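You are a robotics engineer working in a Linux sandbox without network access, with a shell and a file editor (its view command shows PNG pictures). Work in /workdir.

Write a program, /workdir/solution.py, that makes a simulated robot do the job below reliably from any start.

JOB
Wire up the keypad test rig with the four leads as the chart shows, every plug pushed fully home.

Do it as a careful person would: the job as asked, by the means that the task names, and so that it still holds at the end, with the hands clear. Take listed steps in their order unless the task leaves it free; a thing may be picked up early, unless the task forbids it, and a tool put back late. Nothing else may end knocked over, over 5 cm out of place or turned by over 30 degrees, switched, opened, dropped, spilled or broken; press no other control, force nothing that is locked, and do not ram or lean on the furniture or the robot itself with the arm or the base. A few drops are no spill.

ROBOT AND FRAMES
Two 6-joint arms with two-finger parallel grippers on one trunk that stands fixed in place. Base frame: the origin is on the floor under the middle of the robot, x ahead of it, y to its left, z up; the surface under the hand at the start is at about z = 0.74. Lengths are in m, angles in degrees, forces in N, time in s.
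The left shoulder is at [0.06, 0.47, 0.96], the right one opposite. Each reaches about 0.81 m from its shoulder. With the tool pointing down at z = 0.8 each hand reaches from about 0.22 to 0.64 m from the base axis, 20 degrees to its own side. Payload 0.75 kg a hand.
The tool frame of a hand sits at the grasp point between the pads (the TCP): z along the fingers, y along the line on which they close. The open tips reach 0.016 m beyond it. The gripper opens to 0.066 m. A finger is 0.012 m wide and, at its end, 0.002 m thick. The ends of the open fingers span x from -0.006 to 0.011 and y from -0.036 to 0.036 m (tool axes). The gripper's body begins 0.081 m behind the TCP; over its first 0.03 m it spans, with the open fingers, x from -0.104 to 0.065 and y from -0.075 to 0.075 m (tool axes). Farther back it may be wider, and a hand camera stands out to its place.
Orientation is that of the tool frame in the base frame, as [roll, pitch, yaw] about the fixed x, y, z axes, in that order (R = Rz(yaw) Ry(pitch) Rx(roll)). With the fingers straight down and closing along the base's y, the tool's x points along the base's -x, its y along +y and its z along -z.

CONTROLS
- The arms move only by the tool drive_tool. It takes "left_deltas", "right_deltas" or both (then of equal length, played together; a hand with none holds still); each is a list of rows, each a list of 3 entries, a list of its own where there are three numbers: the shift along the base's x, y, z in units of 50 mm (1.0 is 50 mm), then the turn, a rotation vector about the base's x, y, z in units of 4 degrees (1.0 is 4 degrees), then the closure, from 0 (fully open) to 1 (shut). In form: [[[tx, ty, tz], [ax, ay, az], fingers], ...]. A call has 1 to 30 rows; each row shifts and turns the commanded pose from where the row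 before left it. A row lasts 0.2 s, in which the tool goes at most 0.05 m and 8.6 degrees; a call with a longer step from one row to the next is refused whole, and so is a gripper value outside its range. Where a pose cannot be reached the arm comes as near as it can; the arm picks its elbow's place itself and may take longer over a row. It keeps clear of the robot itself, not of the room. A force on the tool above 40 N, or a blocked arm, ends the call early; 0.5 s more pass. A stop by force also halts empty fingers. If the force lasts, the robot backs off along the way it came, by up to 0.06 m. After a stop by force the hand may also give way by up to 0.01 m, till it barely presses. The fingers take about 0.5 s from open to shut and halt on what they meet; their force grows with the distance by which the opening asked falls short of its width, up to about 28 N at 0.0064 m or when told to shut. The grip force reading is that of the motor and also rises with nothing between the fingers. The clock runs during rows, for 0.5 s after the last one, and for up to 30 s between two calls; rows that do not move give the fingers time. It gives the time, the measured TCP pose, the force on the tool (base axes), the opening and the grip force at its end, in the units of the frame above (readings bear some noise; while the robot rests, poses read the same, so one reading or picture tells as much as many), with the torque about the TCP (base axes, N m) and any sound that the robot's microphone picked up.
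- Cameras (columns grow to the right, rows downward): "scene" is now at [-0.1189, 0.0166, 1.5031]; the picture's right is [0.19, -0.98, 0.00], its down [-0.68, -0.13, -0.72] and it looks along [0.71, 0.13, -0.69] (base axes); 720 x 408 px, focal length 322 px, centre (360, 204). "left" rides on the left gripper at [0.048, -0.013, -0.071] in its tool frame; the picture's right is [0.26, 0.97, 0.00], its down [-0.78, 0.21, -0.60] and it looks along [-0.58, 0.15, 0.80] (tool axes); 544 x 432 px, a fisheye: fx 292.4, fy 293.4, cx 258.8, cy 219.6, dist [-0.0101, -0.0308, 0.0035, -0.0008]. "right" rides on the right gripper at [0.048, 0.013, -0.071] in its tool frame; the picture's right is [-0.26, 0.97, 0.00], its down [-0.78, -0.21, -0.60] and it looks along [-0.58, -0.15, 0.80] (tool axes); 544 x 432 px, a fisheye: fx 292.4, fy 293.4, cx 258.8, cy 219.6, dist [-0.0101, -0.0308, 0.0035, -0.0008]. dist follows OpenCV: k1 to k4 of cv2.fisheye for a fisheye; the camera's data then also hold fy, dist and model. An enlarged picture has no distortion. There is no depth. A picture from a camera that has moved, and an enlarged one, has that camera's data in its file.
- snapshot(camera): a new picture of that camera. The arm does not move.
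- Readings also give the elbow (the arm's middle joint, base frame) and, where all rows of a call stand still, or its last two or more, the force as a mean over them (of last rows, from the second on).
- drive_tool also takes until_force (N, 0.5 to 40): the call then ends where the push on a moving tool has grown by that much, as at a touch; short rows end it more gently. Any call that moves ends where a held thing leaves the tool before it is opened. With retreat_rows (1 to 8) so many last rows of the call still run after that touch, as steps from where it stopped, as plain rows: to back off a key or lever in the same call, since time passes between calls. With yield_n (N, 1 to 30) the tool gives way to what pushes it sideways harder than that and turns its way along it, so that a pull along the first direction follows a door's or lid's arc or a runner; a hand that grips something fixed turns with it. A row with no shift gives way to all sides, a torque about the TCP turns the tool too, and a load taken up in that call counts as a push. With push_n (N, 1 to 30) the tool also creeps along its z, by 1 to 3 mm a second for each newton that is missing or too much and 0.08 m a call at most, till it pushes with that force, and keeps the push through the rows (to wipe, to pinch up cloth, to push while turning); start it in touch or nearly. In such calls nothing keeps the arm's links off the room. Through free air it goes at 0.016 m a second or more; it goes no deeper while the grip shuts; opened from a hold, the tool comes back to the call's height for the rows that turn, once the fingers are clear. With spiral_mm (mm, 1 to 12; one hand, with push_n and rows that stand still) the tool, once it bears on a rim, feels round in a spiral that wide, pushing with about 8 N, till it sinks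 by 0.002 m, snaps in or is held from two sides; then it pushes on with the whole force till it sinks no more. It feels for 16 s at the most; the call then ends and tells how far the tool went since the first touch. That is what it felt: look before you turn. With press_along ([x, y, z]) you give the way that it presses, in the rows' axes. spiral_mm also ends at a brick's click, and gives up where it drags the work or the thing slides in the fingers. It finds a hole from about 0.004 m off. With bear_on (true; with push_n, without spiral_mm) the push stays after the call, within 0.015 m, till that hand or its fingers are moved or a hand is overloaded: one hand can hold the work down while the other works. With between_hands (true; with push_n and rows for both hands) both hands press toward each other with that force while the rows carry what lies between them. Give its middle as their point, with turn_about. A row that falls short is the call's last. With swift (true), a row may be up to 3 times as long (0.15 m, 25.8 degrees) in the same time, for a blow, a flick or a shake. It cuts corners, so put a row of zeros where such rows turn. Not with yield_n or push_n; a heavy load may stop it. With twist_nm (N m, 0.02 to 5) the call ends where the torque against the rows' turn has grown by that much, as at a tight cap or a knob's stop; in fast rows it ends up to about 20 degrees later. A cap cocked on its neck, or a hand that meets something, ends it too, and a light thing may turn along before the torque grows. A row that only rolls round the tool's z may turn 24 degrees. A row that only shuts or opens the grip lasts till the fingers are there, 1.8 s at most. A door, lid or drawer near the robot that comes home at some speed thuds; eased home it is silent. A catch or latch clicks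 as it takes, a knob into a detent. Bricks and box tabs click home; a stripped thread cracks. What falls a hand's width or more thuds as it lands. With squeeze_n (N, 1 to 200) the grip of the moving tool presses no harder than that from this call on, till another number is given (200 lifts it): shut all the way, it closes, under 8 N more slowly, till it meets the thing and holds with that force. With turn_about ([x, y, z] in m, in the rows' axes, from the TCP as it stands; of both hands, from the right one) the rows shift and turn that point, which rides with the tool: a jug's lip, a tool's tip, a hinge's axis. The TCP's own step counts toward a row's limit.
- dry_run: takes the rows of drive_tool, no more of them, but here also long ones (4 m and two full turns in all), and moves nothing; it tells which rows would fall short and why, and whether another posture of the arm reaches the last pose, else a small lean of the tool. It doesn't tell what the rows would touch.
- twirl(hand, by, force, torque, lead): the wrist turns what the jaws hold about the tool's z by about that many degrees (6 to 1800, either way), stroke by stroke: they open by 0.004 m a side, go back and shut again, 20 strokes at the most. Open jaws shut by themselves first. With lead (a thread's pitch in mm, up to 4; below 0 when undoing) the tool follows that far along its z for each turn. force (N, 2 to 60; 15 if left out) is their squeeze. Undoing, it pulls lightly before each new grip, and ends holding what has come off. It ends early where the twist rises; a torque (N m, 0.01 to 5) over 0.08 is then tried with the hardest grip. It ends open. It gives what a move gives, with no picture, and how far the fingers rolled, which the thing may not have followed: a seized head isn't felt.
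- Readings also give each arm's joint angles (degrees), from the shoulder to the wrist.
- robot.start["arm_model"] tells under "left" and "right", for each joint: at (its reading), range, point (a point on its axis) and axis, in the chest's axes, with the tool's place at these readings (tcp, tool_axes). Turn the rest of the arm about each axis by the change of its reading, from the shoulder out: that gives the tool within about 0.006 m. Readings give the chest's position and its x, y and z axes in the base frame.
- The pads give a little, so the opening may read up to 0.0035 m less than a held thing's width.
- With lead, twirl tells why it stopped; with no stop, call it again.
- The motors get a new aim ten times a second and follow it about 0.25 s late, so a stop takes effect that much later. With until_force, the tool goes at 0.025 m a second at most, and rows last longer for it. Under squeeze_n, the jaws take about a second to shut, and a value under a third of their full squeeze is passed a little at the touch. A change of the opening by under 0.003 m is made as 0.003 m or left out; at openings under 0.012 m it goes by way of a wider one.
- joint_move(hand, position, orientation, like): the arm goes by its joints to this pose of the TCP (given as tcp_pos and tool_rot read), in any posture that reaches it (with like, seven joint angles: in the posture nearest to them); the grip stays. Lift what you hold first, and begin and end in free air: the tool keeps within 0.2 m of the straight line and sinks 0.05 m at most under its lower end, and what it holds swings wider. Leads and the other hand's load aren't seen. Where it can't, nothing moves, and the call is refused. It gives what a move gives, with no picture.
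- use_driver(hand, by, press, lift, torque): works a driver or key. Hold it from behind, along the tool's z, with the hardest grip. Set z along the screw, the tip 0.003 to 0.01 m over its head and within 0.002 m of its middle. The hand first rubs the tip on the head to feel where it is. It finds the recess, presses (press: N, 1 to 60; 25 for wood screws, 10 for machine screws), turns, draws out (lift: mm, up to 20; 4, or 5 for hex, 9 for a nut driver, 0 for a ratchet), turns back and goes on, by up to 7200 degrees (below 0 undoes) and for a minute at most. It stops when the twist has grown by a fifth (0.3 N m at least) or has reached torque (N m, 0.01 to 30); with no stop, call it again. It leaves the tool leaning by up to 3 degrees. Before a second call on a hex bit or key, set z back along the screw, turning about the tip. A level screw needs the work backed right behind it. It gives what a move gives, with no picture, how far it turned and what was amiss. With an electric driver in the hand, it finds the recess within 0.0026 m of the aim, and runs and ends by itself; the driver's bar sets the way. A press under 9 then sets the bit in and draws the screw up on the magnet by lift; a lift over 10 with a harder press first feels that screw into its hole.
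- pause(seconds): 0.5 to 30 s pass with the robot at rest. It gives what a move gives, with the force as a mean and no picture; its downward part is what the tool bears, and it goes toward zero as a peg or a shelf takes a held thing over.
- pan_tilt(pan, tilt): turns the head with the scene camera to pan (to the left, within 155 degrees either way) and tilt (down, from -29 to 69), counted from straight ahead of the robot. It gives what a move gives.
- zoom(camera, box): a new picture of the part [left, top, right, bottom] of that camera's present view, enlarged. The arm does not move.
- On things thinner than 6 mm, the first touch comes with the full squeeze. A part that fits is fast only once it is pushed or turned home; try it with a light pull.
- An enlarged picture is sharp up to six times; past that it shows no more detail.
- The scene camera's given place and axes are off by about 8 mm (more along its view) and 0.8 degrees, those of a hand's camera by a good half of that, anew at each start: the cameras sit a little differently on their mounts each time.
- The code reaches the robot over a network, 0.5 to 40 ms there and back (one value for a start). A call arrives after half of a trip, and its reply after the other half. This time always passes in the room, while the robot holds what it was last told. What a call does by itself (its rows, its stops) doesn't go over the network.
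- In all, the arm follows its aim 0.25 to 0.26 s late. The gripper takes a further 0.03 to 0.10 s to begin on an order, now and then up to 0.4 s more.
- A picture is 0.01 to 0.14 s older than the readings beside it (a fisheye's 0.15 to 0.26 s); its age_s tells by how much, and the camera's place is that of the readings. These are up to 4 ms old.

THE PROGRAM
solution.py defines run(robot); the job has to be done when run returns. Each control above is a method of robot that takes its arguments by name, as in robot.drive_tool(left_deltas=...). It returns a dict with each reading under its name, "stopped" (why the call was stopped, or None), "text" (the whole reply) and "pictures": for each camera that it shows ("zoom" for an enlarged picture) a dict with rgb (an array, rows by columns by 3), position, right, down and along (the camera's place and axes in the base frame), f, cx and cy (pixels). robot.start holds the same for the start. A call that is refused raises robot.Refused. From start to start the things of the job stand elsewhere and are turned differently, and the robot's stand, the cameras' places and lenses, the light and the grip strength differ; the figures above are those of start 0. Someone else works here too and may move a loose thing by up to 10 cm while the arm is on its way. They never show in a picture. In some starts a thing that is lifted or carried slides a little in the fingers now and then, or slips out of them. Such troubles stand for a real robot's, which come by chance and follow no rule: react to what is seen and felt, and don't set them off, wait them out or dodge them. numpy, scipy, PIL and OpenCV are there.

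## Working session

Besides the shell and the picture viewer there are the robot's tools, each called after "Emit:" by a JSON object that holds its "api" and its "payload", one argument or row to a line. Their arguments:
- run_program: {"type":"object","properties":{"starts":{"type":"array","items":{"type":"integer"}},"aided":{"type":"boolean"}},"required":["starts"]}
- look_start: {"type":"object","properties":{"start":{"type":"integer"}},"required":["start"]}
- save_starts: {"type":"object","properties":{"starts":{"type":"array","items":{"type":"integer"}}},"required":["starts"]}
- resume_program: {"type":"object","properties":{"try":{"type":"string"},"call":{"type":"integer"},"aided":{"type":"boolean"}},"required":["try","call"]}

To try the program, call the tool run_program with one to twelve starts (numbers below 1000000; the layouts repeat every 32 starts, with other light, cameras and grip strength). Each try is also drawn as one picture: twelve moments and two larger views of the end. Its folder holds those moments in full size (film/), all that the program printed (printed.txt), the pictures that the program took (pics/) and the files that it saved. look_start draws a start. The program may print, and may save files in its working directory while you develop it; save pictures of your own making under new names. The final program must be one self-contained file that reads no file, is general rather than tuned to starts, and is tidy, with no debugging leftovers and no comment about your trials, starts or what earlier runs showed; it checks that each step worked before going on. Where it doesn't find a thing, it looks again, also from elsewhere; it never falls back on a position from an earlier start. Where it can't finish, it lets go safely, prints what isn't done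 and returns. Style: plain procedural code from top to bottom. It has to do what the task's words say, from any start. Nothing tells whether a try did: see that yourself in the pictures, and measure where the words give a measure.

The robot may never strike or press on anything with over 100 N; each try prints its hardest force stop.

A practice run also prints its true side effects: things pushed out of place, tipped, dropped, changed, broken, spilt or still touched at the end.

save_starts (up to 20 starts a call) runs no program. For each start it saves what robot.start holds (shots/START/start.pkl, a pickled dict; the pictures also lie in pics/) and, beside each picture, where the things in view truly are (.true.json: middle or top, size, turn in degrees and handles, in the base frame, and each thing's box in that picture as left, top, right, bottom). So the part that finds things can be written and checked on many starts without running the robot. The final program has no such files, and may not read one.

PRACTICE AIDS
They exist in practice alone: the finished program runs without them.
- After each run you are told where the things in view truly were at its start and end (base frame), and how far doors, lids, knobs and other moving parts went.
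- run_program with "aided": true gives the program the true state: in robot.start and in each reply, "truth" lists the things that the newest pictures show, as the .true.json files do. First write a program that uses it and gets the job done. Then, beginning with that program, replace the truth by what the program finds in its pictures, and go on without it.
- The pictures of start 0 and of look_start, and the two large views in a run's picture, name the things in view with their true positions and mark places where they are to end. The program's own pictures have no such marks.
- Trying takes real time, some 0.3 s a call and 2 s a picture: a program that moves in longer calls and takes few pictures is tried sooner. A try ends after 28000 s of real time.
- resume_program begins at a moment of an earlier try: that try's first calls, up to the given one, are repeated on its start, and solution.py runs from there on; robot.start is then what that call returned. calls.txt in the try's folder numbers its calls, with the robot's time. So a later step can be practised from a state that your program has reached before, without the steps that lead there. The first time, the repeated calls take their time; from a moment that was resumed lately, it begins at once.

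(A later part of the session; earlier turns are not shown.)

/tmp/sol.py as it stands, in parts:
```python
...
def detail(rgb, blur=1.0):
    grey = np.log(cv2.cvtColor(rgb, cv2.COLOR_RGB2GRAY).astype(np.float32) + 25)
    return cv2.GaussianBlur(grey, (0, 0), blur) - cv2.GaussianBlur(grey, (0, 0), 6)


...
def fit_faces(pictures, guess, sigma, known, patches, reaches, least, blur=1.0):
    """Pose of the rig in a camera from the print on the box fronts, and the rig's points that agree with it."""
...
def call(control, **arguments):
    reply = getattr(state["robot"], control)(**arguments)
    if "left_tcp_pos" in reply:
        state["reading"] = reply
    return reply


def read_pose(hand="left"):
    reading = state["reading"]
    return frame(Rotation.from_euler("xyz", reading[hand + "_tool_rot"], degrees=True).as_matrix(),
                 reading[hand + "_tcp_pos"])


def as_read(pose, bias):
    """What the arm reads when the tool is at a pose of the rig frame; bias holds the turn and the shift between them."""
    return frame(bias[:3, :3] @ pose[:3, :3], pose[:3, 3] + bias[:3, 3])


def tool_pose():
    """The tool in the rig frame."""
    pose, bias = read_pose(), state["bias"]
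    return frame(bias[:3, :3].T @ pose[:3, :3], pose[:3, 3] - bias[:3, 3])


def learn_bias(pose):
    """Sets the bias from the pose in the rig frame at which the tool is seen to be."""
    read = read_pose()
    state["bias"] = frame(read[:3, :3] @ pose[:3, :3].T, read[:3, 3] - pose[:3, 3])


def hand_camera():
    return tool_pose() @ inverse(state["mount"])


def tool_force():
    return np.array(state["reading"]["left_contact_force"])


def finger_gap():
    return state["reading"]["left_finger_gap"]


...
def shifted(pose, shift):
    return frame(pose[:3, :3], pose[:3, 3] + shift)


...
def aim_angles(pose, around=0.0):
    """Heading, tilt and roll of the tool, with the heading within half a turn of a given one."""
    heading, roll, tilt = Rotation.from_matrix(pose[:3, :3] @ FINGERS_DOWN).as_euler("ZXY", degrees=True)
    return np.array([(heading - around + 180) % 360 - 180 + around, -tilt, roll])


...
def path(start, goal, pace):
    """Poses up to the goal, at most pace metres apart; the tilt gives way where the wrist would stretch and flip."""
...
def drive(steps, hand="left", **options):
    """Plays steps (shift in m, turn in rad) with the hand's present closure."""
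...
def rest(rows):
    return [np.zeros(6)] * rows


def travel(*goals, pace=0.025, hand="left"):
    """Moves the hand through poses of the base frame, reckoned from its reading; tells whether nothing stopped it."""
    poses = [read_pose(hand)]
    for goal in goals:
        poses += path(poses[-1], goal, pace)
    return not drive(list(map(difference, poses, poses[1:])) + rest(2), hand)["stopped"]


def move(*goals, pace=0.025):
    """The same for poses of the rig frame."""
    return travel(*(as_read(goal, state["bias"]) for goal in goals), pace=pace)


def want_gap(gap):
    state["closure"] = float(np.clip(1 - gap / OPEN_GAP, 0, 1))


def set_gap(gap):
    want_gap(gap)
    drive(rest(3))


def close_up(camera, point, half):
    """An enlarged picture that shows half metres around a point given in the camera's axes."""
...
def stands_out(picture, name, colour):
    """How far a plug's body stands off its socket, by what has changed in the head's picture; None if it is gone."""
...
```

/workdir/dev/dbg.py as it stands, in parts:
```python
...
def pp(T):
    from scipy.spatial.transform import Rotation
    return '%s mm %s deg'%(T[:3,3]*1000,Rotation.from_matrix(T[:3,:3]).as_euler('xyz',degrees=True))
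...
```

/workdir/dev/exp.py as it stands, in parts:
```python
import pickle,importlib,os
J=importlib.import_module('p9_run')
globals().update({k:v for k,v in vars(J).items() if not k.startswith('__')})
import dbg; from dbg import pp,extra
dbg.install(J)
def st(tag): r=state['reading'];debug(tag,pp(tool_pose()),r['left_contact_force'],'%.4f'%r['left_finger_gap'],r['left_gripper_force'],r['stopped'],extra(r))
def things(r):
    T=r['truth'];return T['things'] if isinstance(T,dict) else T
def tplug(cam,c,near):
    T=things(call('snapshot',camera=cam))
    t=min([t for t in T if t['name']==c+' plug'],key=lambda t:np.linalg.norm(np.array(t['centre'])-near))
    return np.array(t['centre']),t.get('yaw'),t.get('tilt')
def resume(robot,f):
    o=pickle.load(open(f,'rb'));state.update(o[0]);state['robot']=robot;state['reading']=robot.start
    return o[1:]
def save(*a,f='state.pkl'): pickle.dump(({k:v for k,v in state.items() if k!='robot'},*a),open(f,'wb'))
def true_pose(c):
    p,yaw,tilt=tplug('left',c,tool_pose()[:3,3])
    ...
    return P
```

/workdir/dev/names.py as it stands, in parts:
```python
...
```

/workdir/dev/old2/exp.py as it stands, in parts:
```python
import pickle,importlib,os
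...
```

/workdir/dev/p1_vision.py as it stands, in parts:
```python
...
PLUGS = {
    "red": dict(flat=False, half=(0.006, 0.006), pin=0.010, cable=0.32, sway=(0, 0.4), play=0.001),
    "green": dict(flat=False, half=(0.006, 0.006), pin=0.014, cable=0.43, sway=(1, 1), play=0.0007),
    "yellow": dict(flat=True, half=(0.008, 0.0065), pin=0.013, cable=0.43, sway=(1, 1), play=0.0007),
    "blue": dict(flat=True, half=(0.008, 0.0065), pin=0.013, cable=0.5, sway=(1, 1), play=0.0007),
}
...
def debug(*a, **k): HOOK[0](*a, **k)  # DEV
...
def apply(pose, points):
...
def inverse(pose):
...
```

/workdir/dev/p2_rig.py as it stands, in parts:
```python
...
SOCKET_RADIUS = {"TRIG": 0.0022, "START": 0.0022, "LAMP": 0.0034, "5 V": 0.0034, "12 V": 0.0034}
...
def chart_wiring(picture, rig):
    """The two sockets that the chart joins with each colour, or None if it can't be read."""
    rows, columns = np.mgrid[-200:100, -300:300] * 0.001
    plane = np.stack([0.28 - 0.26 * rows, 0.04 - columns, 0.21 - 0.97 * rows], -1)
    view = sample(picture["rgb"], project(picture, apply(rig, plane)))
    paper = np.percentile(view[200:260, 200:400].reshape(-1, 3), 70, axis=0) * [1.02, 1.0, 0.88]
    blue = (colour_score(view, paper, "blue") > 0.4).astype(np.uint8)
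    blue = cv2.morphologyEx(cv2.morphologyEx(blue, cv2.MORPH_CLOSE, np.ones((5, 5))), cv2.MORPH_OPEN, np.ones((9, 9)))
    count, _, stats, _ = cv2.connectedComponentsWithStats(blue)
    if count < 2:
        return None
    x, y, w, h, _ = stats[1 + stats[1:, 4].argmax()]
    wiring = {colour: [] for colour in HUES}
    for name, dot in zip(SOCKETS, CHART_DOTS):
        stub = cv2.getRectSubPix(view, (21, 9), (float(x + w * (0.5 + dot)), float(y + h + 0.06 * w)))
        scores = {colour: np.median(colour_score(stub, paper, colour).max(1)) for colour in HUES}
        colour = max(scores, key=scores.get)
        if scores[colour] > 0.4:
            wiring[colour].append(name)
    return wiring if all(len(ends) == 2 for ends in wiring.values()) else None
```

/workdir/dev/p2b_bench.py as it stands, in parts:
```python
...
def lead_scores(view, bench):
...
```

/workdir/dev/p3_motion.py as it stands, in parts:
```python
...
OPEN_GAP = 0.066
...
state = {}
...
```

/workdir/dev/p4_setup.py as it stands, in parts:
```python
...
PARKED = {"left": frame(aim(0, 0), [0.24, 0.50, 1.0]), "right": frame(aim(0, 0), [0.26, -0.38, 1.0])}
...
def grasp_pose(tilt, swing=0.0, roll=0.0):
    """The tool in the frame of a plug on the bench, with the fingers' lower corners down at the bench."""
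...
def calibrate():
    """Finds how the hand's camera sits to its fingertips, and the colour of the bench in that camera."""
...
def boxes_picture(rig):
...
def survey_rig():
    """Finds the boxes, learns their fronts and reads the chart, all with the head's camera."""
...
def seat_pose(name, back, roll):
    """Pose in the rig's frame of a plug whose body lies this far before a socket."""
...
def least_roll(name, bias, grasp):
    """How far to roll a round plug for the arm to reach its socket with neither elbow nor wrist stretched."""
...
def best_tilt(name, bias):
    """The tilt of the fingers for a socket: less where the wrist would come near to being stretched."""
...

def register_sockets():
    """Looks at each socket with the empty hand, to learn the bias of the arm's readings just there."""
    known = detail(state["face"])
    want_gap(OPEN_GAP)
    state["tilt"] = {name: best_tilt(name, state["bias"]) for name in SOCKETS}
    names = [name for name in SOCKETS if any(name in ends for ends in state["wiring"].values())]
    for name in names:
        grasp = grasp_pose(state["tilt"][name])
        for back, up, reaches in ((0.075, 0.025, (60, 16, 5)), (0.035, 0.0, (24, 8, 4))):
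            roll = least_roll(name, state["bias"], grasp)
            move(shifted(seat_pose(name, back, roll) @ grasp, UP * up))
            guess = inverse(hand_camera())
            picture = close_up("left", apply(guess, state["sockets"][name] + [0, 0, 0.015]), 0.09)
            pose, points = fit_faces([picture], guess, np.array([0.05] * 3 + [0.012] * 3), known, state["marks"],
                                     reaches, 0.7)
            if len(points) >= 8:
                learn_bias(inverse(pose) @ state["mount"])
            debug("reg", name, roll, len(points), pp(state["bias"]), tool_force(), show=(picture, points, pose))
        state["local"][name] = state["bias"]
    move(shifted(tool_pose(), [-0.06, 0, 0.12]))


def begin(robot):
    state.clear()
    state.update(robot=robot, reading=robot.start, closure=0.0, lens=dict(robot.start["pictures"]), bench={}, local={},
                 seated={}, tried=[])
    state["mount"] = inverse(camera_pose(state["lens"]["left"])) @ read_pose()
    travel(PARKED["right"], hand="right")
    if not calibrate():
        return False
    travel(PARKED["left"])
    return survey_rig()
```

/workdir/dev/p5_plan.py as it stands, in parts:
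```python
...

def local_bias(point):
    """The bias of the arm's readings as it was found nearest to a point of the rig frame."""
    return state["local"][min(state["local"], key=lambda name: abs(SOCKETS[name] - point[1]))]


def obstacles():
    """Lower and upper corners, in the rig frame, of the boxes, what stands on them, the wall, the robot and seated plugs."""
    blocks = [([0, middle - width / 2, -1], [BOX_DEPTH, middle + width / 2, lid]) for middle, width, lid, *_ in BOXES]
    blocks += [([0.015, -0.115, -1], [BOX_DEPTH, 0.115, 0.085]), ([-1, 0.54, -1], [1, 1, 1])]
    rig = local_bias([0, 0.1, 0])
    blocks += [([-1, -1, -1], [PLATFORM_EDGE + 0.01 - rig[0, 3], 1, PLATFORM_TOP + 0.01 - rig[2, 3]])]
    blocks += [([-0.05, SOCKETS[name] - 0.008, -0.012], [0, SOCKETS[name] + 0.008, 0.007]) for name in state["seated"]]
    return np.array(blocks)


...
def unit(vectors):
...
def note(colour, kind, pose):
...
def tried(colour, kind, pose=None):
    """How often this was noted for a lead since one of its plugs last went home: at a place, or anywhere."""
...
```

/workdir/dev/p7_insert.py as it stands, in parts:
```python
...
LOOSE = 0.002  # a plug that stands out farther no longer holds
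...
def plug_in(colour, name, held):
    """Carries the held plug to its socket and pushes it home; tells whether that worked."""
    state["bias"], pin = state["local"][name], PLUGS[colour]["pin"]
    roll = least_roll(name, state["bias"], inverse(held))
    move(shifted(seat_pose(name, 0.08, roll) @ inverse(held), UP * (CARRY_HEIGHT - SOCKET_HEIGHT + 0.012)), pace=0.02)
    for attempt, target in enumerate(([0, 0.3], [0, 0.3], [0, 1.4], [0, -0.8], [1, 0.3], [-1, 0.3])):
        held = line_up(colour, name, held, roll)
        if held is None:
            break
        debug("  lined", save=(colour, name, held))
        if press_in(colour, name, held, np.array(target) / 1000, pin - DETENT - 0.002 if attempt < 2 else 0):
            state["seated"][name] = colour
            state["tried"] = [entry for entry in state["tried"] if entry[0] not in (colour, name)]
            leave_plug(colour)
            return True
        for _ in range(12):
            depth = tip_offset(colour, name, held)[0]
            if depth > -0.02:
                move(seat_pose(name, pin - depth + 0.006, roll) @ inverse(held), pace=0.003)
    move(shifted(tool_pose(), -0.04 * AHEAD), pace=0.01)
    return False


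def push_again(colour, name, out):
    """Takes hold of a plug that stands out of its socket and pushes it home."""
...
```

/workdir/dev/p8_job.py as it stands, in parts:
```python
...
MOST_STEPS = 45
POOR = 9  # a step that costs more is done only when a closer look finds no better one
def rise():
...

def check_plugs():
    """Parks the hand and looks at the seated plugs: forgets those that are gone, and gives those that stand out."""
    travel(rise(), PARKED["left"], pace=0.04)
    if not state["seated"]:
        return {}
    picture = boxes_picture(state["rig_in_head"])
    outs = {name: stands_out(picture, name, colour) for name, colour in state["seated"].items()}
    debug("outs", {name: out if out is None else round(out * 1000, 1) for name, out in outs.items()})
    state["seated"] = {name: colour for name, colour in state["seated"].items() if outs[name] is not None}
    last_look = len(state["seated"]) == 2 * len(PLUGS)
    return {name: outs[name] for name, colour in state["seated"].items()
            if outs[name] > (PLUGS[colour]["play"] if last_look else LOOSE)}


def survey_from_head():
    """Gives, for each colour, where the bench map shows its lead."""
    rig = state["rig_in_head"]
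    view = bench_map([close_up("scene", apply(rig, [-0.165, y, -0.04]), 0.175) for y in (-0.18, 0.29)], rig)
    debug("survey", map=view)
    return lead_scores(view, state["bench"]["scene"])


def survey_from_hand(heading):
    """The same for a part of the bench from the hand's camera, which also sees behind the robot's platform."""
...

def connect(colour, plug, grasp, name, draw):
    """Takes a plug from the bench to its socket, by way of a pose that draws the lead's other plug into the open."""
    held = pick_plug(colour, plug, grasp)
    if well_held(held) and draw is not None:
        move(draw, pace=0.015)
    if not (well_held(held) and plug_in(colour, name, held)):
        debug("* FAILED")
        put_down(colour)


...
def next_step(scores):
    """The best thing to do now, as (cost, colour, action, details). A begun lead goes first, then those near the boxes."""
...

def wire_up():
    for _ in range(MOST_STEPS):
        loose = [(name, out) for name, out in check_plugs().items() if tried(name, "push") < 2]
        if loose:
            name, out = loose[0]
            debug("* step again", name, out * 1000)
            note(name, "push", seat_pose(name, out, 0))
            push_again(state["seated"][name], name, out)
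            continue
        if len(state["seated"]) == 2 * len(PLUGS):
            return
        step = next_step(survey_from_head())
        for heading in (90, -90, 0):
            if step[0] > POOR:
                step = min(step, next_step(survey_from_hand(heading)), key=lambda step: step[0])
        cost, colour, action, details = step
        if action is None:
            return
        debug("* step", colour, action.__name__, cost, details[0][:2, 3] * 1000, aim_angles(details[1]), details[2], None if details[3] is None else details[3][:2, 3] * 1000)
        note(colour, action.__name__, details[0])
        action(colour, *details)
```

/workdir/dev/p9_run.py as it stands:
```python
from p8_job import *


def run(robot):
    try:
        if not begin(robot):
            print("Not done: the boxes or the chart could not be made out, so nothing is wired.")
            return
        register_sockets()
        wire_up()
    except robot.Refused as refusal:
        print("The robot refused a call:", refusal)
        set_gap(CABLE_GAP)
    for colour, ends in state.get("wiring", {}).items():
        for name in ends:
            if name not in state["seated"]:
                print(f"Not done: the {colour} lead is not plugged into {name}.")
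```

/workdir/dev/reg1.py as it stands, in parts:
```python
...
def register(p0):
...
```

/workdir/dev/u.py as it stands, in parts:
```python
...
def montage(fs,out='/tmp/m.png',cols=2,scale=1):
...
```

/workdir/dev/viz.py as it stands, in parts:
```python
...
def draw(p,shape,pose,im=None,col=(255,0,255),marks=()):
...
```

```bash
cd /workdir/dev; python - <<'E'
s=open('p4_setup.py').read()
i=s.index('def register_sockets');j=s.index('def begin')
s=s[:i]+'''def register(name, distance):
    """Looks at a socket with the empty hand, from afar and from near, to learn the bias of the arm's readings just there."""
    grasp = grasp_pose(state["tilt"][name])
    for back, up, reaches in ((distance, 0.025, (110, 16, 5)), (0.035, 0.0, (24, 8, 4))):
        move(shifted(seat_pose(name, back, least_roll(name, state["bias"], grasp)) @ grasp, UP * up))
        guess = inverse(hand_camera())
        picture = close_up("left", apply(guess, state["sockets"][name] + [0, 0, 0.015]), 0.09)
        pose, points = fit_faces([picture], guess, np.array([0.05] * 3 + [0.02] * 3), detail(state["face"]), state["marks"],
                                 reaches, 0.7)
        debug("reg", name, 0, len(points), pp(state["bias"]), tool_force(), show=(picture, points, pose))
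        if len(points) < 14:
            return
        learn_bias(inverse(pose) @ state["mount"])
        state["local"][name] = state["bias"]


def register_sockets():
    """Does so for all sockets on the chart; tells whether the hand's camera found the boxes at all."""
    want_gap(OPEN_GAP)
    state["tilt"] = {name: best_tilt(name, state["bias"]) for name in SOCKETS}
    # The leftmost socket has little print around it, so it isn't the one to begin with.
    leftmost, second, *rest_of_row = [name for name in SOCKETS if any(name in ends for ends in state["wiring"].values())]
    names = [second, leftmost, *rest_of_row]
    for distance, name in itertools.product((0.08, 0.1, 0.12), names):
        if name not in state["local"]:
            register(name, distance)
    move(shifted(tool_pose(), [-0.06, 0, 0.12]))
    if state["local"]:
        state["local"] = {name: local_bias(state["sockets"][name]) for name in names}
    return bool(state["local"])


'''+s[j:]
p=open('p5_plan.py').read()
i=p.index('def local_bias');j=p.index('def obstacles')
lb=p[i:j];open('p5_plan.py','w').write(p[:i]+p[j:])
s=s.replace('def register(name',lb+'def register(name')
s=s.replace('''    if not calibrate():
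        return False
    travel(PARKED["left"])
    return survey_rig()
''','''    if not calibrate():
        return False
    travel(PARKED["left"])
    return survey_rig() and register_sockets()
''')
open('p4_setup.py','w').write(s)
s=open('p9_run.py').read().replace("        register_sockets()\n","");open('p9_run.py','w').write(s)
E
python names.py; cd ../runs; w(){ echo "== $1"; awk -v t=$2 -v b=${3:-7} '$1>t-b && $1<t+1.5' $1/log.txt | grep -av "options\|^ *\[" | cut -c1-150; }; w 047_start33 233.2 8; w 047_start33 578.5 9; w 047_start35 340.3 4; w 047_start36 627.7 6; w 047_start38 104.8 3;  w 046_start10 590.7 3
```

```text
== 047_start33
 225.5    push [ 4.62 -2.57 -2.01] 11.84 [  8.2 -21.3  -6.3] [ -2.21  27.05 -40.97] []
 226.2    push [ 4.76 -2.33 -2.03] 13.04 [  1.7 -15.4  -8.2] [ -2.43  27.34 -40.69] []
 226.9    push [ 5.02 -2.2  -1.87] 14.24 [  0.3 -13.7  -7.7] [ -2.56  27.3  -40.59] []
 227.7    push [ 5.09 -2.21 -1.78] 15.44 [  6.9 -24.6 -10.5] [ -2.76  27.29 -40.58] []
 228.4    push [ 4.78 -1.66 -1.33] 16.64 [  6.7 -23.2  -9.5] [ -2.76  27.28 -40.88] []
 229.2    push [ 5.87 -0.51  0.08] 17.84 [  7.  -24.7 -10. ] [ -2.75  27.63 -40.71] []
 229.9    push [ 6.06 -0.45  0.37] 19.04 [ -1.7 -16.   -8.5] [ -2.73  27.54 -40.83] []
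 230.6    push [ 6.34 -0.35  0.61] 20.24 [-8.  -8.6 -7. ] [ -3.01  27.66 -40.78] []
 231.3    push [ 6.52 -0.4   0.61] 21.44 [-10.   -9.3  -6.3] [ -2.63  27.33 -40.98] []
 232.1    push [ 7.   -0.38  0.93] 22.64 [-19.4   0.8  -4.3] [ -2.78  27.37 -41.07] []
 233.2  STOP stopped in row 1 (left hand): the arm was blocked; the commanded pose is now the measured 
 233.2    push [8.39 1.27 2.03] 23.84 [-6.9  6.8  3.1] [ -2.96  27.83 -41.16] ['stops so far: 1']
 233.9    push [8.37 1.3  1.96] 0.00 [-14.   14.6   2.4] [ -2.82  27.67 -41.1 ] ['stops so far: 1']
== 047_start33
 570.6    push [ 8.64  0.03 -0.07] 0.00 [-16.9  19.7   5. ] [ -0.43  26.23 -39.35] ['stops so far: 1']
 571.3    push [ 8.79 -0.08 -0.21] 0.80 [-3.9  4.1  3.3] [ -0.19  25.86 -39.44] ['stops so far: 1']
 572.2    push [ 8.92 -0.16 -0.24] 1.54 [ 0.8 -1.7  3.4] [ -0.23  26.03 -39.5 ] ['stops so far: 1']
 573.0    push [ 8.96 -0.37 -0.46] 2.29 [-18.4  18.8   6. ] [ -0.08  25.64 -39.89] ['stops so far: 1']
 573.7    push [ 8.93 -0.16 -0.39] 3.06 [-13.9  15.5   4.3] [ -0.31  26.15 -39.47] ['stops so far: 1']
 574.4    push [ 9.01 -0.34 -0.52] 4.26 [-13.8  12.3   5.2] [ -0.38  26.06 -39.59] ['stops so far: 1']
 575.1    push [ 9.13 -0.36 -0.55] 5.46 [-21.6  22.1   6.3] [ -0.58  26.27 -39.43] ['stops so far: 1']
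 575.8    push [ 9.2  -0.49 -0.52] 6.66 [-24.3  21.6   6.1] [ -0.48  26.05 -39.58] ['stops so far: 1']
 576.5    push [ 9.37 -0.39 -0.43] 7.86 [-13.4   7.9   3.5] [ -0.2   25.72 -39.77] ['stops so far: 1']
 577.2    push [10.1  -0.51 -0.62] 9.06 [-12.6   8.6   4.6] [ -0.42  26.01 -39.8 ] ['stops so far: 1']
 578.5  STOP stopped in row 1 (left hand): the force on the tool passed its limit at 40 N (the readings
 578.5    push [ 9.99 -0.19 -0.74] 10.26 [ 0.  -1.2  1.8] [ -0.3   25.92 -39.92] ['stops so far: 2, the hardest at 40 N']
== 047_start35
 336.5    push [ 8.01  1.17 -1.51] 16.60 [-27.4  21.5   4.3] [-0.51 25.23 -8.7 ] []
 337.3    push [ 8.2   1.17 -1.52] 17.80 [-26.9  18.    2.3] [-0.7  25.21 -8.69] []
 338.1    push [ 8.58  1.24 -1.68] 19.00 [-29.6  22.9   2.5] [-0.45 25.1  -8.43] []
 338.8    push [10.62  1.56 -0.71] 20.20 [-23.2  14.6  -0.5] [-0.37 25.23 -8.6 ] []
 339.6    push [13.04  1.6  -0.26] 21.40 [-32.1  23.4   1.9] [-0.29 25.34 -8.59] ['heard: snap']
 339.6  * pushed 5 V True [13.04  1.6  -0.26] 21.40 0
 340.3  STOP stopped in row 2 (left hand): the force on the tool passed its limit at 40 N (the readings
== 047_start36
 623.1    shut 0.0148 [-8.8  7.3 10.6]
 625.2 #090 plug yellow 0.95 0.98
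 625.2    held [2.1  0.52 1.04] mm [-0.48 -1.18  1.15] deg
 627.7  STOP stopped in row 10 (left hand): the force on the tool passed its limit at 40 N (the reading
== 047_start38
 102.3    push [ 6.44 -1.23 -1.37] 9.07 [-21.1  15.8   8.3] [ -0.08  25.43 -44.99] []
 103.0    push [ 6.43 -1.26 -1.49] 10.27 [-22.6  16.    7.7] [ -0.05  25.34 -45.11] []
 103.8    push [ 6.58 -1.22 -1.44] 11.47 [-18.2  11.7   4.9] [ -0.37  25.83 -44.89] []
 104.8  STOP stopped in row 1 (left hand): the force on the tool passed its limit at 40 N (the readings
 104.8    push [ 6.33 -1.81 -1.54] 12.67 [ 5.  -6.7  1.7] [ -0.24  25.47 -45.08] ['stops so far: 1, the hardest at 40 N']
 105.5    push [ 6.23 -1.71 -1.54] 0.00 [-11.2  10.4   4.6] [ -0.24  25.47 -45.08] ['stops so far: 1, the hardest at 40 N']
 106.2    push [ 6.19 -1.68 -1.53] 0.78 [-4.2  3.   0.2] [ -0.68  25.56 -44.96] ['stops so far: 1, the hardest at 40 N']
== 046_start10
 588.0    push [ 8.28 -1.38 -2.18] 23.55 [-20.8   1.6  -5.3] [ -1.63  20.1  -25.09] []
 588.8    push [ 8.57 -1.24 -1.98] 24.75 [-23.7   5.7  -5.7] [ -1.73  20.09 -25.09] []
 589.5    push [13.27  0.24  0.7 ] 25.95 [-16.9  -1.6  -7.8] [ -1.69  20.79 -25.18] ['heard: snap']
 589.5  * pushed LAMP True [13.27  0.24  0.7 ] 25.95 0
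 590.7  STOP stopped in row 4 (left hand): the arm was blocked; the commanded pose is now the measured 
```

```bash
cd /workdir/runs; w(){ echo "== $1"; awk -v t=$2 -v b=${3:-7} -v a=${4:-1.5} '$1>t-b && $1<t+a' $1/log.txt | grep -av "options\|^ *\[\|outs" | cut -c1-170; }; w 047_start36 627.7 30 12; grep -a "STOP" 047_start36/log.txt; w 047_start36 235 26; w 047_start38 357 26; cd ../dev; python -c "
from u import *
import glob
fs=sorted(glob.glob('../runs/047_start36/m*.png'))
montage([np.array(Image.open(f))[:300,:820] for f in fs[-4:]],cols=2,scale=0.7)
"
```

```text
== 047_start36
 602.7 #086 survey call 453
 602.7  * step yellow connect 2.88 [-140.32  144.14] [ 0. 26.  0.] C [-222.85  277.04]
 611.2 #087 plug yellow 0.19 0.99
 611.2    off [ 9.57 -7.89  1.63] mm [-2.96 -0.17 -0.3 ] deg
 612.7 #088 plug yellow 0.95 0.94
 612.7    off [-2.01  0.18 -0.08] mm [ 0.01 -0.24 -0.42] deg
 614.0 #089 plug yellow 1.00 0.70
 614.0    off [-0.6   0.84  0.24] mm [ 0.19 -0.02 -0.11] deg
 619.8    touch 7.10 [-131.41  129.86  -24.26] [-6.3  6.6 10.9]
 621.7    touch 0.00 [-131.41  129.76  -24.26] [-5.6  4.6 10. ]
 621.7    down [-1.92 -0.48 -0.44] mm [-0.39  0.48  0.1 ] deg [-5.6  4.6 10. ]
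 623.1    shut 0.0148 [-8.8  7.3 10.6]
 625.2 #090 plug yellow 0.95 0.98
 625.2    held [2.1  0.52 1.04] mm [-0.48 -1.18  1.15] deg
 627.7  STOP stopped in row 10 (left hand): the force on the tool passed its limit at 40 N (the reading
 635.0    at [-50.76   1.72   3.01]
 636.5    at [-37.75  -1.92   0.56]
 636.5 #091 plug yellow 1.00 0.98
 636.5    held [2.08 0.19 0.74] mm [ 0.26 -0.81  0.53] deg
 636.5    socket 0.18 [ 1.09 -0.44]
 636.5    miss [-37.51  -3.44   0.52] [-50.51 220.72   0.66] mm [ 0.46  0.36 -0.58] deg TRUE None
 637.9    at [-31.11   0.97  -0.88]
 639.2    at [-23.81   0.42  -0.39]
 627.7  STOP stopped in row 10 (left hand): the force on the tool passed its limit at 40 N (the reading
== 047_start36
 211.9 #037 survey call 179
 211.9  * step blue connect 2.89 [-125.42  305.73] [ 0. 20.  0.] A [-223.32  398.82]
 221.2 #038 plug blue 0.10 1.00
 221.2    off [11.02 -8.52  3.53] mm [-1.38 -0.36 -1.6 ] deg
 222.7 #039 plug blue 1.00 1.00
 222.7    off [-2.03  0.85 -0.17] mm [-0.23 -0.17 -0.15] deg
 223.9 #040 plug blue 0.89 0.88
 223.9    off [-0.26  0.14  0.14] mm [-0.11 -0.26 -0.1 ] deg
 229.8    touch 5.40 [-114.94  296.66  -22.45] [-4.3  1.2  9.4]
 231.7    touch -0.10 [-114.94  296.66  -22.35] [-4.4  2.2  9.2]
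 231.7    down [-0.42 -2.36 -0.04] mm [-0.44  0.05 -0.04] deg [-4.4  2.2  9.2]
 233.0    shut 0.0148 [-5.7  1.5 10.5]
 235.1 #041 plug blue 1.00 1.00
 235.1    held [-2.33 -0.05  2.69] mm [ -0.45 -15.77   0.14] deg
 235.1  * FAILED
== 047_start38
 333.7 #050 survey call 255
 333.7  * step yellow connect 3.51 [-154.62 -175.95] [ 0. 26.  0.] ROWS None
 342.8 #051 plug yellow 0.25 0.81
 342.8    off [-1.35  2.56 -6.51] mm [ 1.28 -0.06 -0.92] deg
 344.2 #052 plug yellow 0.80 0.80
 344.2    off [ 0.2  -0.51  1.41] mm [-0.22  0.23 -0.3 ] deg
 345.5 #053 plug yellow 0.89 0.89
 345.5    off [ 0.73 -1.41  0.02] mm [-0.84  0.01 -0.  ] deg
 351.2    touch 3.70 [-150.14 -157.68  -27.68] [-6.4 11.8  9.9]
 353.2    touch 0.10 [-150.14 -157.78  -27.78] [-8.5 15.4  8.9]
 353.2    down [2.73 2.23 3.04] mm [ 0.12 -0.59  0.52] deg [-8.5 15.4  8.9]
 354.5    shut 0.0153 [2.4 1.8 6.7]
 356.6 #054 plug yellow 0.99 1.00
 356.6    held [ 9.41 -1.38 -2.79] mm [-0.02 -0.61 -3.85] deg
 356.6  * FAILED
```

View /tmp/m.png

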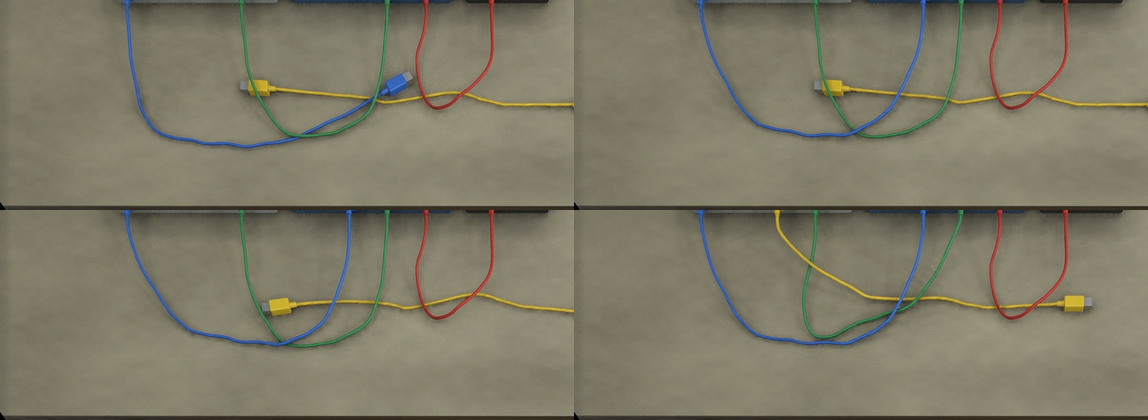

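```bash
cd /workdir/runs/047_start36; awk '$2>620 && $2<632' calls.txt; cat > /workdir/solution.py <<'E'
import sys; sys.path.insert(0,'/workdir/dev')
from exp import *
from PIL import Image
def run(robot):
    r='/workdir/runs/047_start36/'
    resume(robot,r+'s086.pkl')
    cost,colour,action,(plug,grasp,name,draw)=next_step(lead_scores(np.array(Image.open(r+'m086.png')),state['bench']['scene']))
    state['bias']=local_bias(plug[:3,3]);state['closure']=1.0
    if 'left_tcp_pos' not in state['reading']: drive(rest(1))
    P=[read_pose()]+path(read_pose(),as_read(draw,state['bias']),0.015)
    S=list(map(difference,P,P[1:]));print(len(S),pp(draw))
    for i in range(0,len(S),3):
        r=drive(S[i:i+3]);print(i,pp(read_pose()),tool_force(),r['left_joint angles'],r['stopped'],finger_gap())
        call('snapshot',camera='scene')
E
```

```text
465 621.7 s drive_tool
466 623.1 s drive_tool
467 625.2 s drive_tool
468 625.2 s zoom
469 627.7 s drive_tool
```

Emit:
{"api": "resume_program", "payload": {
  "try": "047_start36",
  "call": 467
}}

```text
start 36: the program ran to its end; ended at 631 s after 8 calls; force stops 2, the hardest at 40 N; side effects: tr yellow lead a is still touched; tr green lead is still touched; picture: runs/048_start36/film.png
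truly, at the start (base frame, m): red lead middle [0.444, 0.131, 0.744]; red plug middle [0.458, 0.312, 0.746], turned -1.0 degrees; red plug middle [0.419, -0.049, 0.746], turned 171.0 degrees; yellow lead middle [0.388, 0.039, 0.743]; yellow plug middle [0.4, 0.278, 0.746], turned -3.0 degrees; yellow plug middle [0.376, -0.199, 0.746], turned 177.0 degrees; green lead middle [0.351, 0.119, 0.743]; green plug middle [0.363, 0.357, 0.746], turned -3.0 degrees; green plug middle [0.339, -0.12, 0.746], turned 177.0 degrees; blue lead middle [0.423, 0.137, 0.742]; blue plug middle [0.402, 0.409, 0.746], turned 9.0 degrees; blue plug middle [0.477, -0.127, 0.746], turned -166.0 degrees; top frame middle [0.46, -0.392, 0.761], turned -90.0 degrees
truly, at the end (base frame, m): red lead middle [0.417, 0.0, 0.773]; red plug middle [0.51, -0.053, 0.785], turned -92.0 degrees; red plug middle [0.511, 0.037, 0.785], turned -89.0 degrees; yellow lead middle [0.395, 0.104, 0.771]; yellow plug middle [0.359, 0.309, 0.844], turned 5.0 degrees; yellow plug middle [0.383, -0.125, 0.746], turned 175.0 degrees; green lead middle [0.412, 0.241, 0.817]; green plug middle [0.512, 0.288, 0.787], turned -92.0 degrees; green plug middle [0.512, 0.092, 0.786], turned -99.0 degrees; blue lead middle [0.395, 0.303, 0.776]; blue plug middle [0.512, 0.443, 0.785], turned -90.0 degrees; blue plug middle [0.512, 0.141, 0.785], turned -90.0 degrees; top frame middle [0.46, -0.392, 0.761], turned -90.0 degrees; green membrane middle [0.46, -0.48, 0.757], turned -90.0 degrees; parts rest middle [0.46, -0.48, 0.748], turned -90.0 degrees; blue dome sheet middle [0.46, -0.568, 0.759], turned -90.0 degrees
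12 [-222.85  277.04   49.45] mm [180.   26.  -80.5] deg
0 [374.8 273.3 830. ] mm [-176.8   27.4  -80.4] deg [ 8.1 -8.9 -4.3] [42.2, 28.7, 0.0, 99.9, -20.1, 72.6, 150.6] None 0.0148
3 [360.5 301.4 840. ] mm [-175.6   25.   -80.3] deg [ 18.  -14.4  -5.4] [40.3, 21.6, 0.0, 109.3, -20.9, 67.3, 150.2] None 0.0148
6 [362.2 304.  849.2] mm [-172.3   20.5  -81.3] deg [ 1.6 -0.3 -2.1] [39.8, 16.9, 0.0, 113.6, -22.0, 61.7, 149.7] stopped in row 3 (left hand): the force on the tool passed its limit at 40 N (the readings are from after the stop); the commanded pose is now the measured one 0.0148
9 [362.9 304.2 858.9] mm [-169.1   16.1  -82.4] deg [ 1.9 -0.8 -3.8] [39.5, 12.5, 0.0, 117.4, -22.8, 56.5, 149.2] stopped in row 3 (left hand): the force on the tool passed its limit at 40 N (the readings are from after the stop); the commanded pose is now the measured one 0.0148
```

```bash
cd /workdir/dev; python -c "
from u import *
import glob
fs=sorted(glob.glob('../runs/048_start36/pics/*scene.png'))
print(fs)
montage([np.array(Image.open(f))[130:330,180:480] for f in fs[-4:]],cols=2,scale=2)
"
```

```text
['../runs/048_start36/pics/517_scene.png', '../runs/048_start36/pics/519_scene.png', '../runs/048_start36/pics/521_scene.png', '../runs/048_start36/pics/523_scene.png']
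```

View /tmp/m.png

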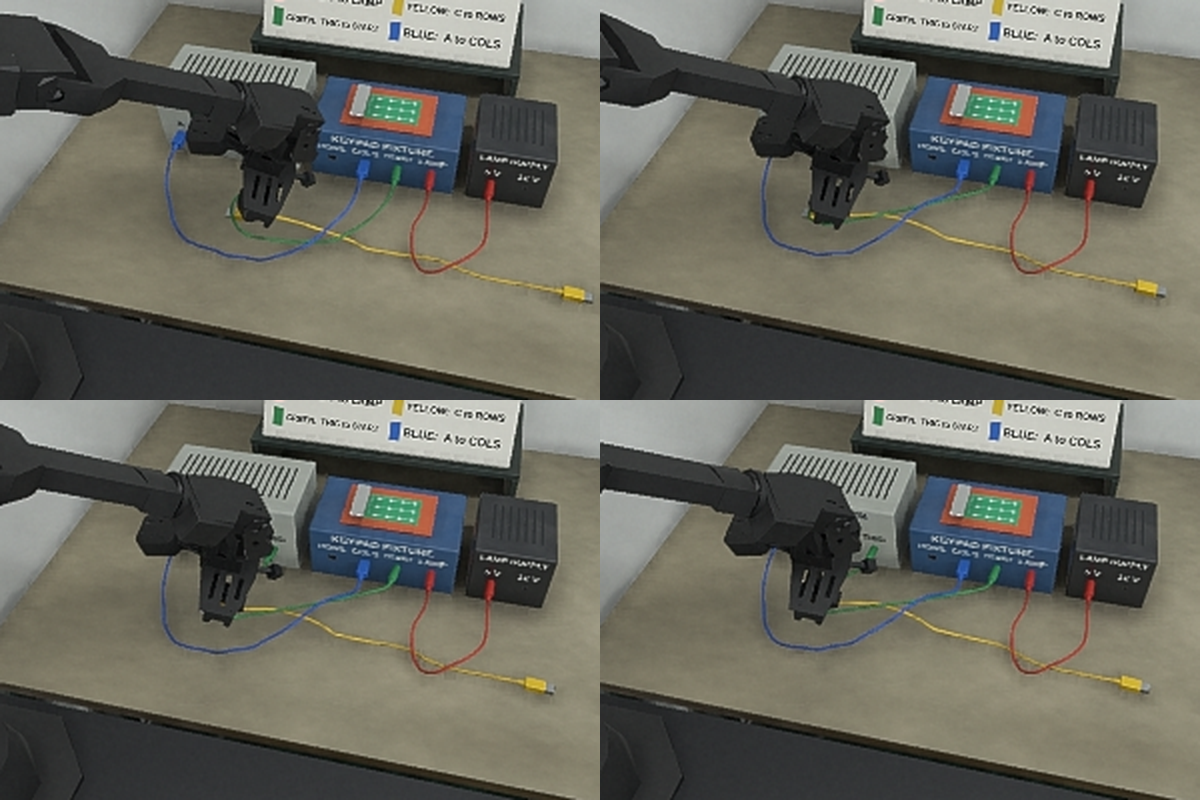

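```bash
cd /workdir/dev; python - <<'E'
def sub(f,a,b):
    s=open(f).read(); assert s.count(a)==1,(f,a,s.count(a)); open(f,'w').write(s.replace(a,b))
s=open('p1_vision.py').read().replace('play=0.0007','play=0.00085');open('p1_vision.py','w').write(s)
sub('p2_rig.py','''        if scores[colour] > 0.4:
''','''        if scores[colour] > 0.4 and PLUGS[colour]["flat"] != (name in SOCKET_RADIUS):
''')
sub('p4_setup.py','seated={}, tried=[])','snapped={}, seated={}, tried=[])')
sub('p7_insert.py','''            state["seated"][name] = colour
''','''            state["snapped"][name] = colour
''')
s=open('p8_job.py').read()
i=s.index('def check_plugs');j=s.index('def survey_from_head')
s=s[:i]+'''def check_plugs():
    """Parks the hand and sees which of the plugs that snapped in are still there; gives how far each stands out."""
    travel(rise(), PARKED["left"], pace=0.04)
    if not state["snapped"]:
        return {}
    picture = boxes_picture(state["rig_in_head"])
    outs = {name: stands_out(picture, name, colour) for name, colour in state["snapped"].items()}
    debug("outs", {name: out if out is None else round(out * 1000, 1) for name, out in outs.items()})
    state["seated"] = {name: colour for name, colour in state["snapped"].items() if outs[name] is not None}
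    return {name: outs[name] for name in state["seated"]}


'''+s[j:]
i=s.index('def wire_up')
s=s[:i]+'''def wire_up():
    """Looks, does the best step and looks again till all is wired; gives how far each seated plug stands out."""
    outs = check_plugs()
    for _ in range(MOST_STEPS):
        all_in = len(outs) == 2 * len(PLUGS)
        loose = [name for name, out in outs.items() if (out > LOOSE and tried(name, "push") < 3)
                 or (all_in and out > PLUGS[state["seated"][name]]["play"] and not tried(name, "push"))]
        if loose:
            name = loose[0]
            debug("* step again", name, outs[name] * 1000)
            note(name, "push", seat_pose(name, outs[name], 0))
            push_again(state["seated"][name], name, outs[name])
        elif all_in:
            break
        else:
            step = next_step(survey_from_head())
            for heading in (90, -90, 0):
                if step[0] > POOR:
                    step = min(step, next_step(survey_from_hand(heading)), key=lambda step: step[0])
            cost, colour, action, details = step
            if action is None:
                return check_plugs()
            debug("* step", colour, action.__name__, cost, details[0][:2, 3] * 1000, aim_angles(details[1]), details[2], None if details[3] is None else details[3][:2, 3] * 1000)
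            note(colour, action.__name__, details[0])
            action(colour, *details)
        outs = check_plugs()
    return outs
'''
s=s.replace('''def connect(colour''','''def pull_toward(goal):
    """Shifts the hand toward a point with no more than a light pull, so that it stops where the lead is caught."""
    for _ in range(8):
        way = goal - tool_pose()[:3, 3]
        distance = np.linalg.norm(way)
        if distance < 0.015:
            return
        drive(rest(min(int(distance / 0.004), 20)), push_n=6, press_along=unit(way).tolist())
        debug("  pull", distance * 1000, (goal - tool_pose()[:3, 3]) * 1000, aim_angles(tool_pose()), tool_force())
        if np.linalg.norm(goal - tool_pose()[:3, 3]) > distance - min(distance / 3, 0.02):
            return


def connect(colour''').replace('''        move(draw, pace=0.015)
''','''        pull_toward(draw[:3, 3])
''')
open('p8_job.py','w').write(s)
open('p9_run.py','w').write('''from p8_job import *


def run(robot):
    try:
        if not begin(robot):
            print("Not done: the boxes or the chart could not be made out, so nothing is wired.")
            return
        outs = wire_up()
    except robot.Refused as refusal:
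        print("Not done: the robot refused a call:", refusal)
        set_gap(CABLE_GAP)
        return
    for colour, ends in state["wiring"].items():
        for name in ends:
            if outs.get(name, np.inf) > LOOSE:
                print(f"Not done: the {colour} lead is not home in {name}.")
''')
E
python names.py; cat > /workdir/solution.py <<'E'
import sys; sys.path.insert(0,'/workdir/dev')
from exp import *
from PIL import Image
def run(robot):
    r='/workdir/runs/047_start36/'
    resume(robot,r+'s086.pkl')
    cost,colour,action,(plug,grasp,name,draw)=next_step(lead_scores(np.array(Image.open(r+'m086.png')),state['bench']['scene']))
    state['bias']=local_bias(plug[:3,3]);state['closure']=1.0
    pull_toward(draw[:3,3])
    print(open('log.txt').read().split('pull',1)[1])
E
```

```text
(no output)
```

Emit:
{"api": "resume_program", "payload": {
  "try": "047_start36",
  "call": 467
}}

```text
start 36: the program ran to its end; ended at 635 s after 2 calls; force stops 0; side effects: tr yellow lead a is still touched; tr green lead is still touched; picture: runs/049_start36/film.png
truly, at the start (base frame, m): red lead middle [0.444, 0.131, 0.744]; red plug middle [0.458, 0.312, 0.746], turned -1.0 degrees; red plug middle [0.419, -0.049, 0.746], turned 171.0 degrees; yellow lead middle [0.388, 0.039, 0.743]; yellow plug middle [0.4, 0.278, 0.746], turned -3.0 degrees; yellow plug middle [0.376, -0.199, 0.746], turned 177.0 degrees; green lead middle [0.351, 0.119, 0.743]; green plug middle [0.363, 0.357, 0.746], turned -3.0 degrees; green plug middle [0.339, -0.12, 0.746], turned 177.0 degrees; blue lead middle [0.423, 0.137, 0.742]; blue plug middle [0.402, 0.409, 0.746], turned 9.0 degrees; blue plug middle [0.477, -0.127, 0.746], turned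 -166.0 degrees; top frame middle [0.46, -0.392, 0.761], turned -90.0 degrees
truly, at the end (base frame, m): red lead middle [0.417, 0.0, 0.772]; red plug middle [0.51, -0.053, 0.785], turned -92.0 degrees; red plug middle [0.511, 0.037, 0.785], turned -90.0 degrees; yellow lead middle [0.389, 0.082, 0.765]; yellow plug middle [0.353, 0.304, 0.821], turned 8.0 degrees; yellow plug middle [0.38, -0.152, 0.746], turned 175.0 degrees; green lead middle [0.408, 0.235, 0.803]; green plug middle [0.513, 0.288, 0.786], turned -91.0 degrees; green plug middle [0.513, 0.09, 0.785], turned -93.0 degrees; blue lead middle [0.391, 0.297, 0.769]; blue plug middle [0.512, 0.141, 0.785], turned -90.0 degrees; top frame middle [0.46, -0.392, 0.761], turned -90.0 degrees; green membrane middle [0.46, -0.48, 0.757], turned -90.0 degrees; parts rest middle [0.46, -0.48, 0.748], turned -90.0 degrees; blue dome sheet middle [0.46, -0.568, 0.759], turned -90.0 degrees
 172.48 [-59.74  99.48   2.21] [98.15 26.25 -2.53] [ 8.8 -9.  -4.4]
 635.0    pull 116.06 [-56.34  90.18  -0.69] [97.71 25.46 -3.37] [ 12.5 -11.3  -5.3]
```

```bash
cd /workdir/dev; cp devsol.py ../solution.py
```

```text
(no output)
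```

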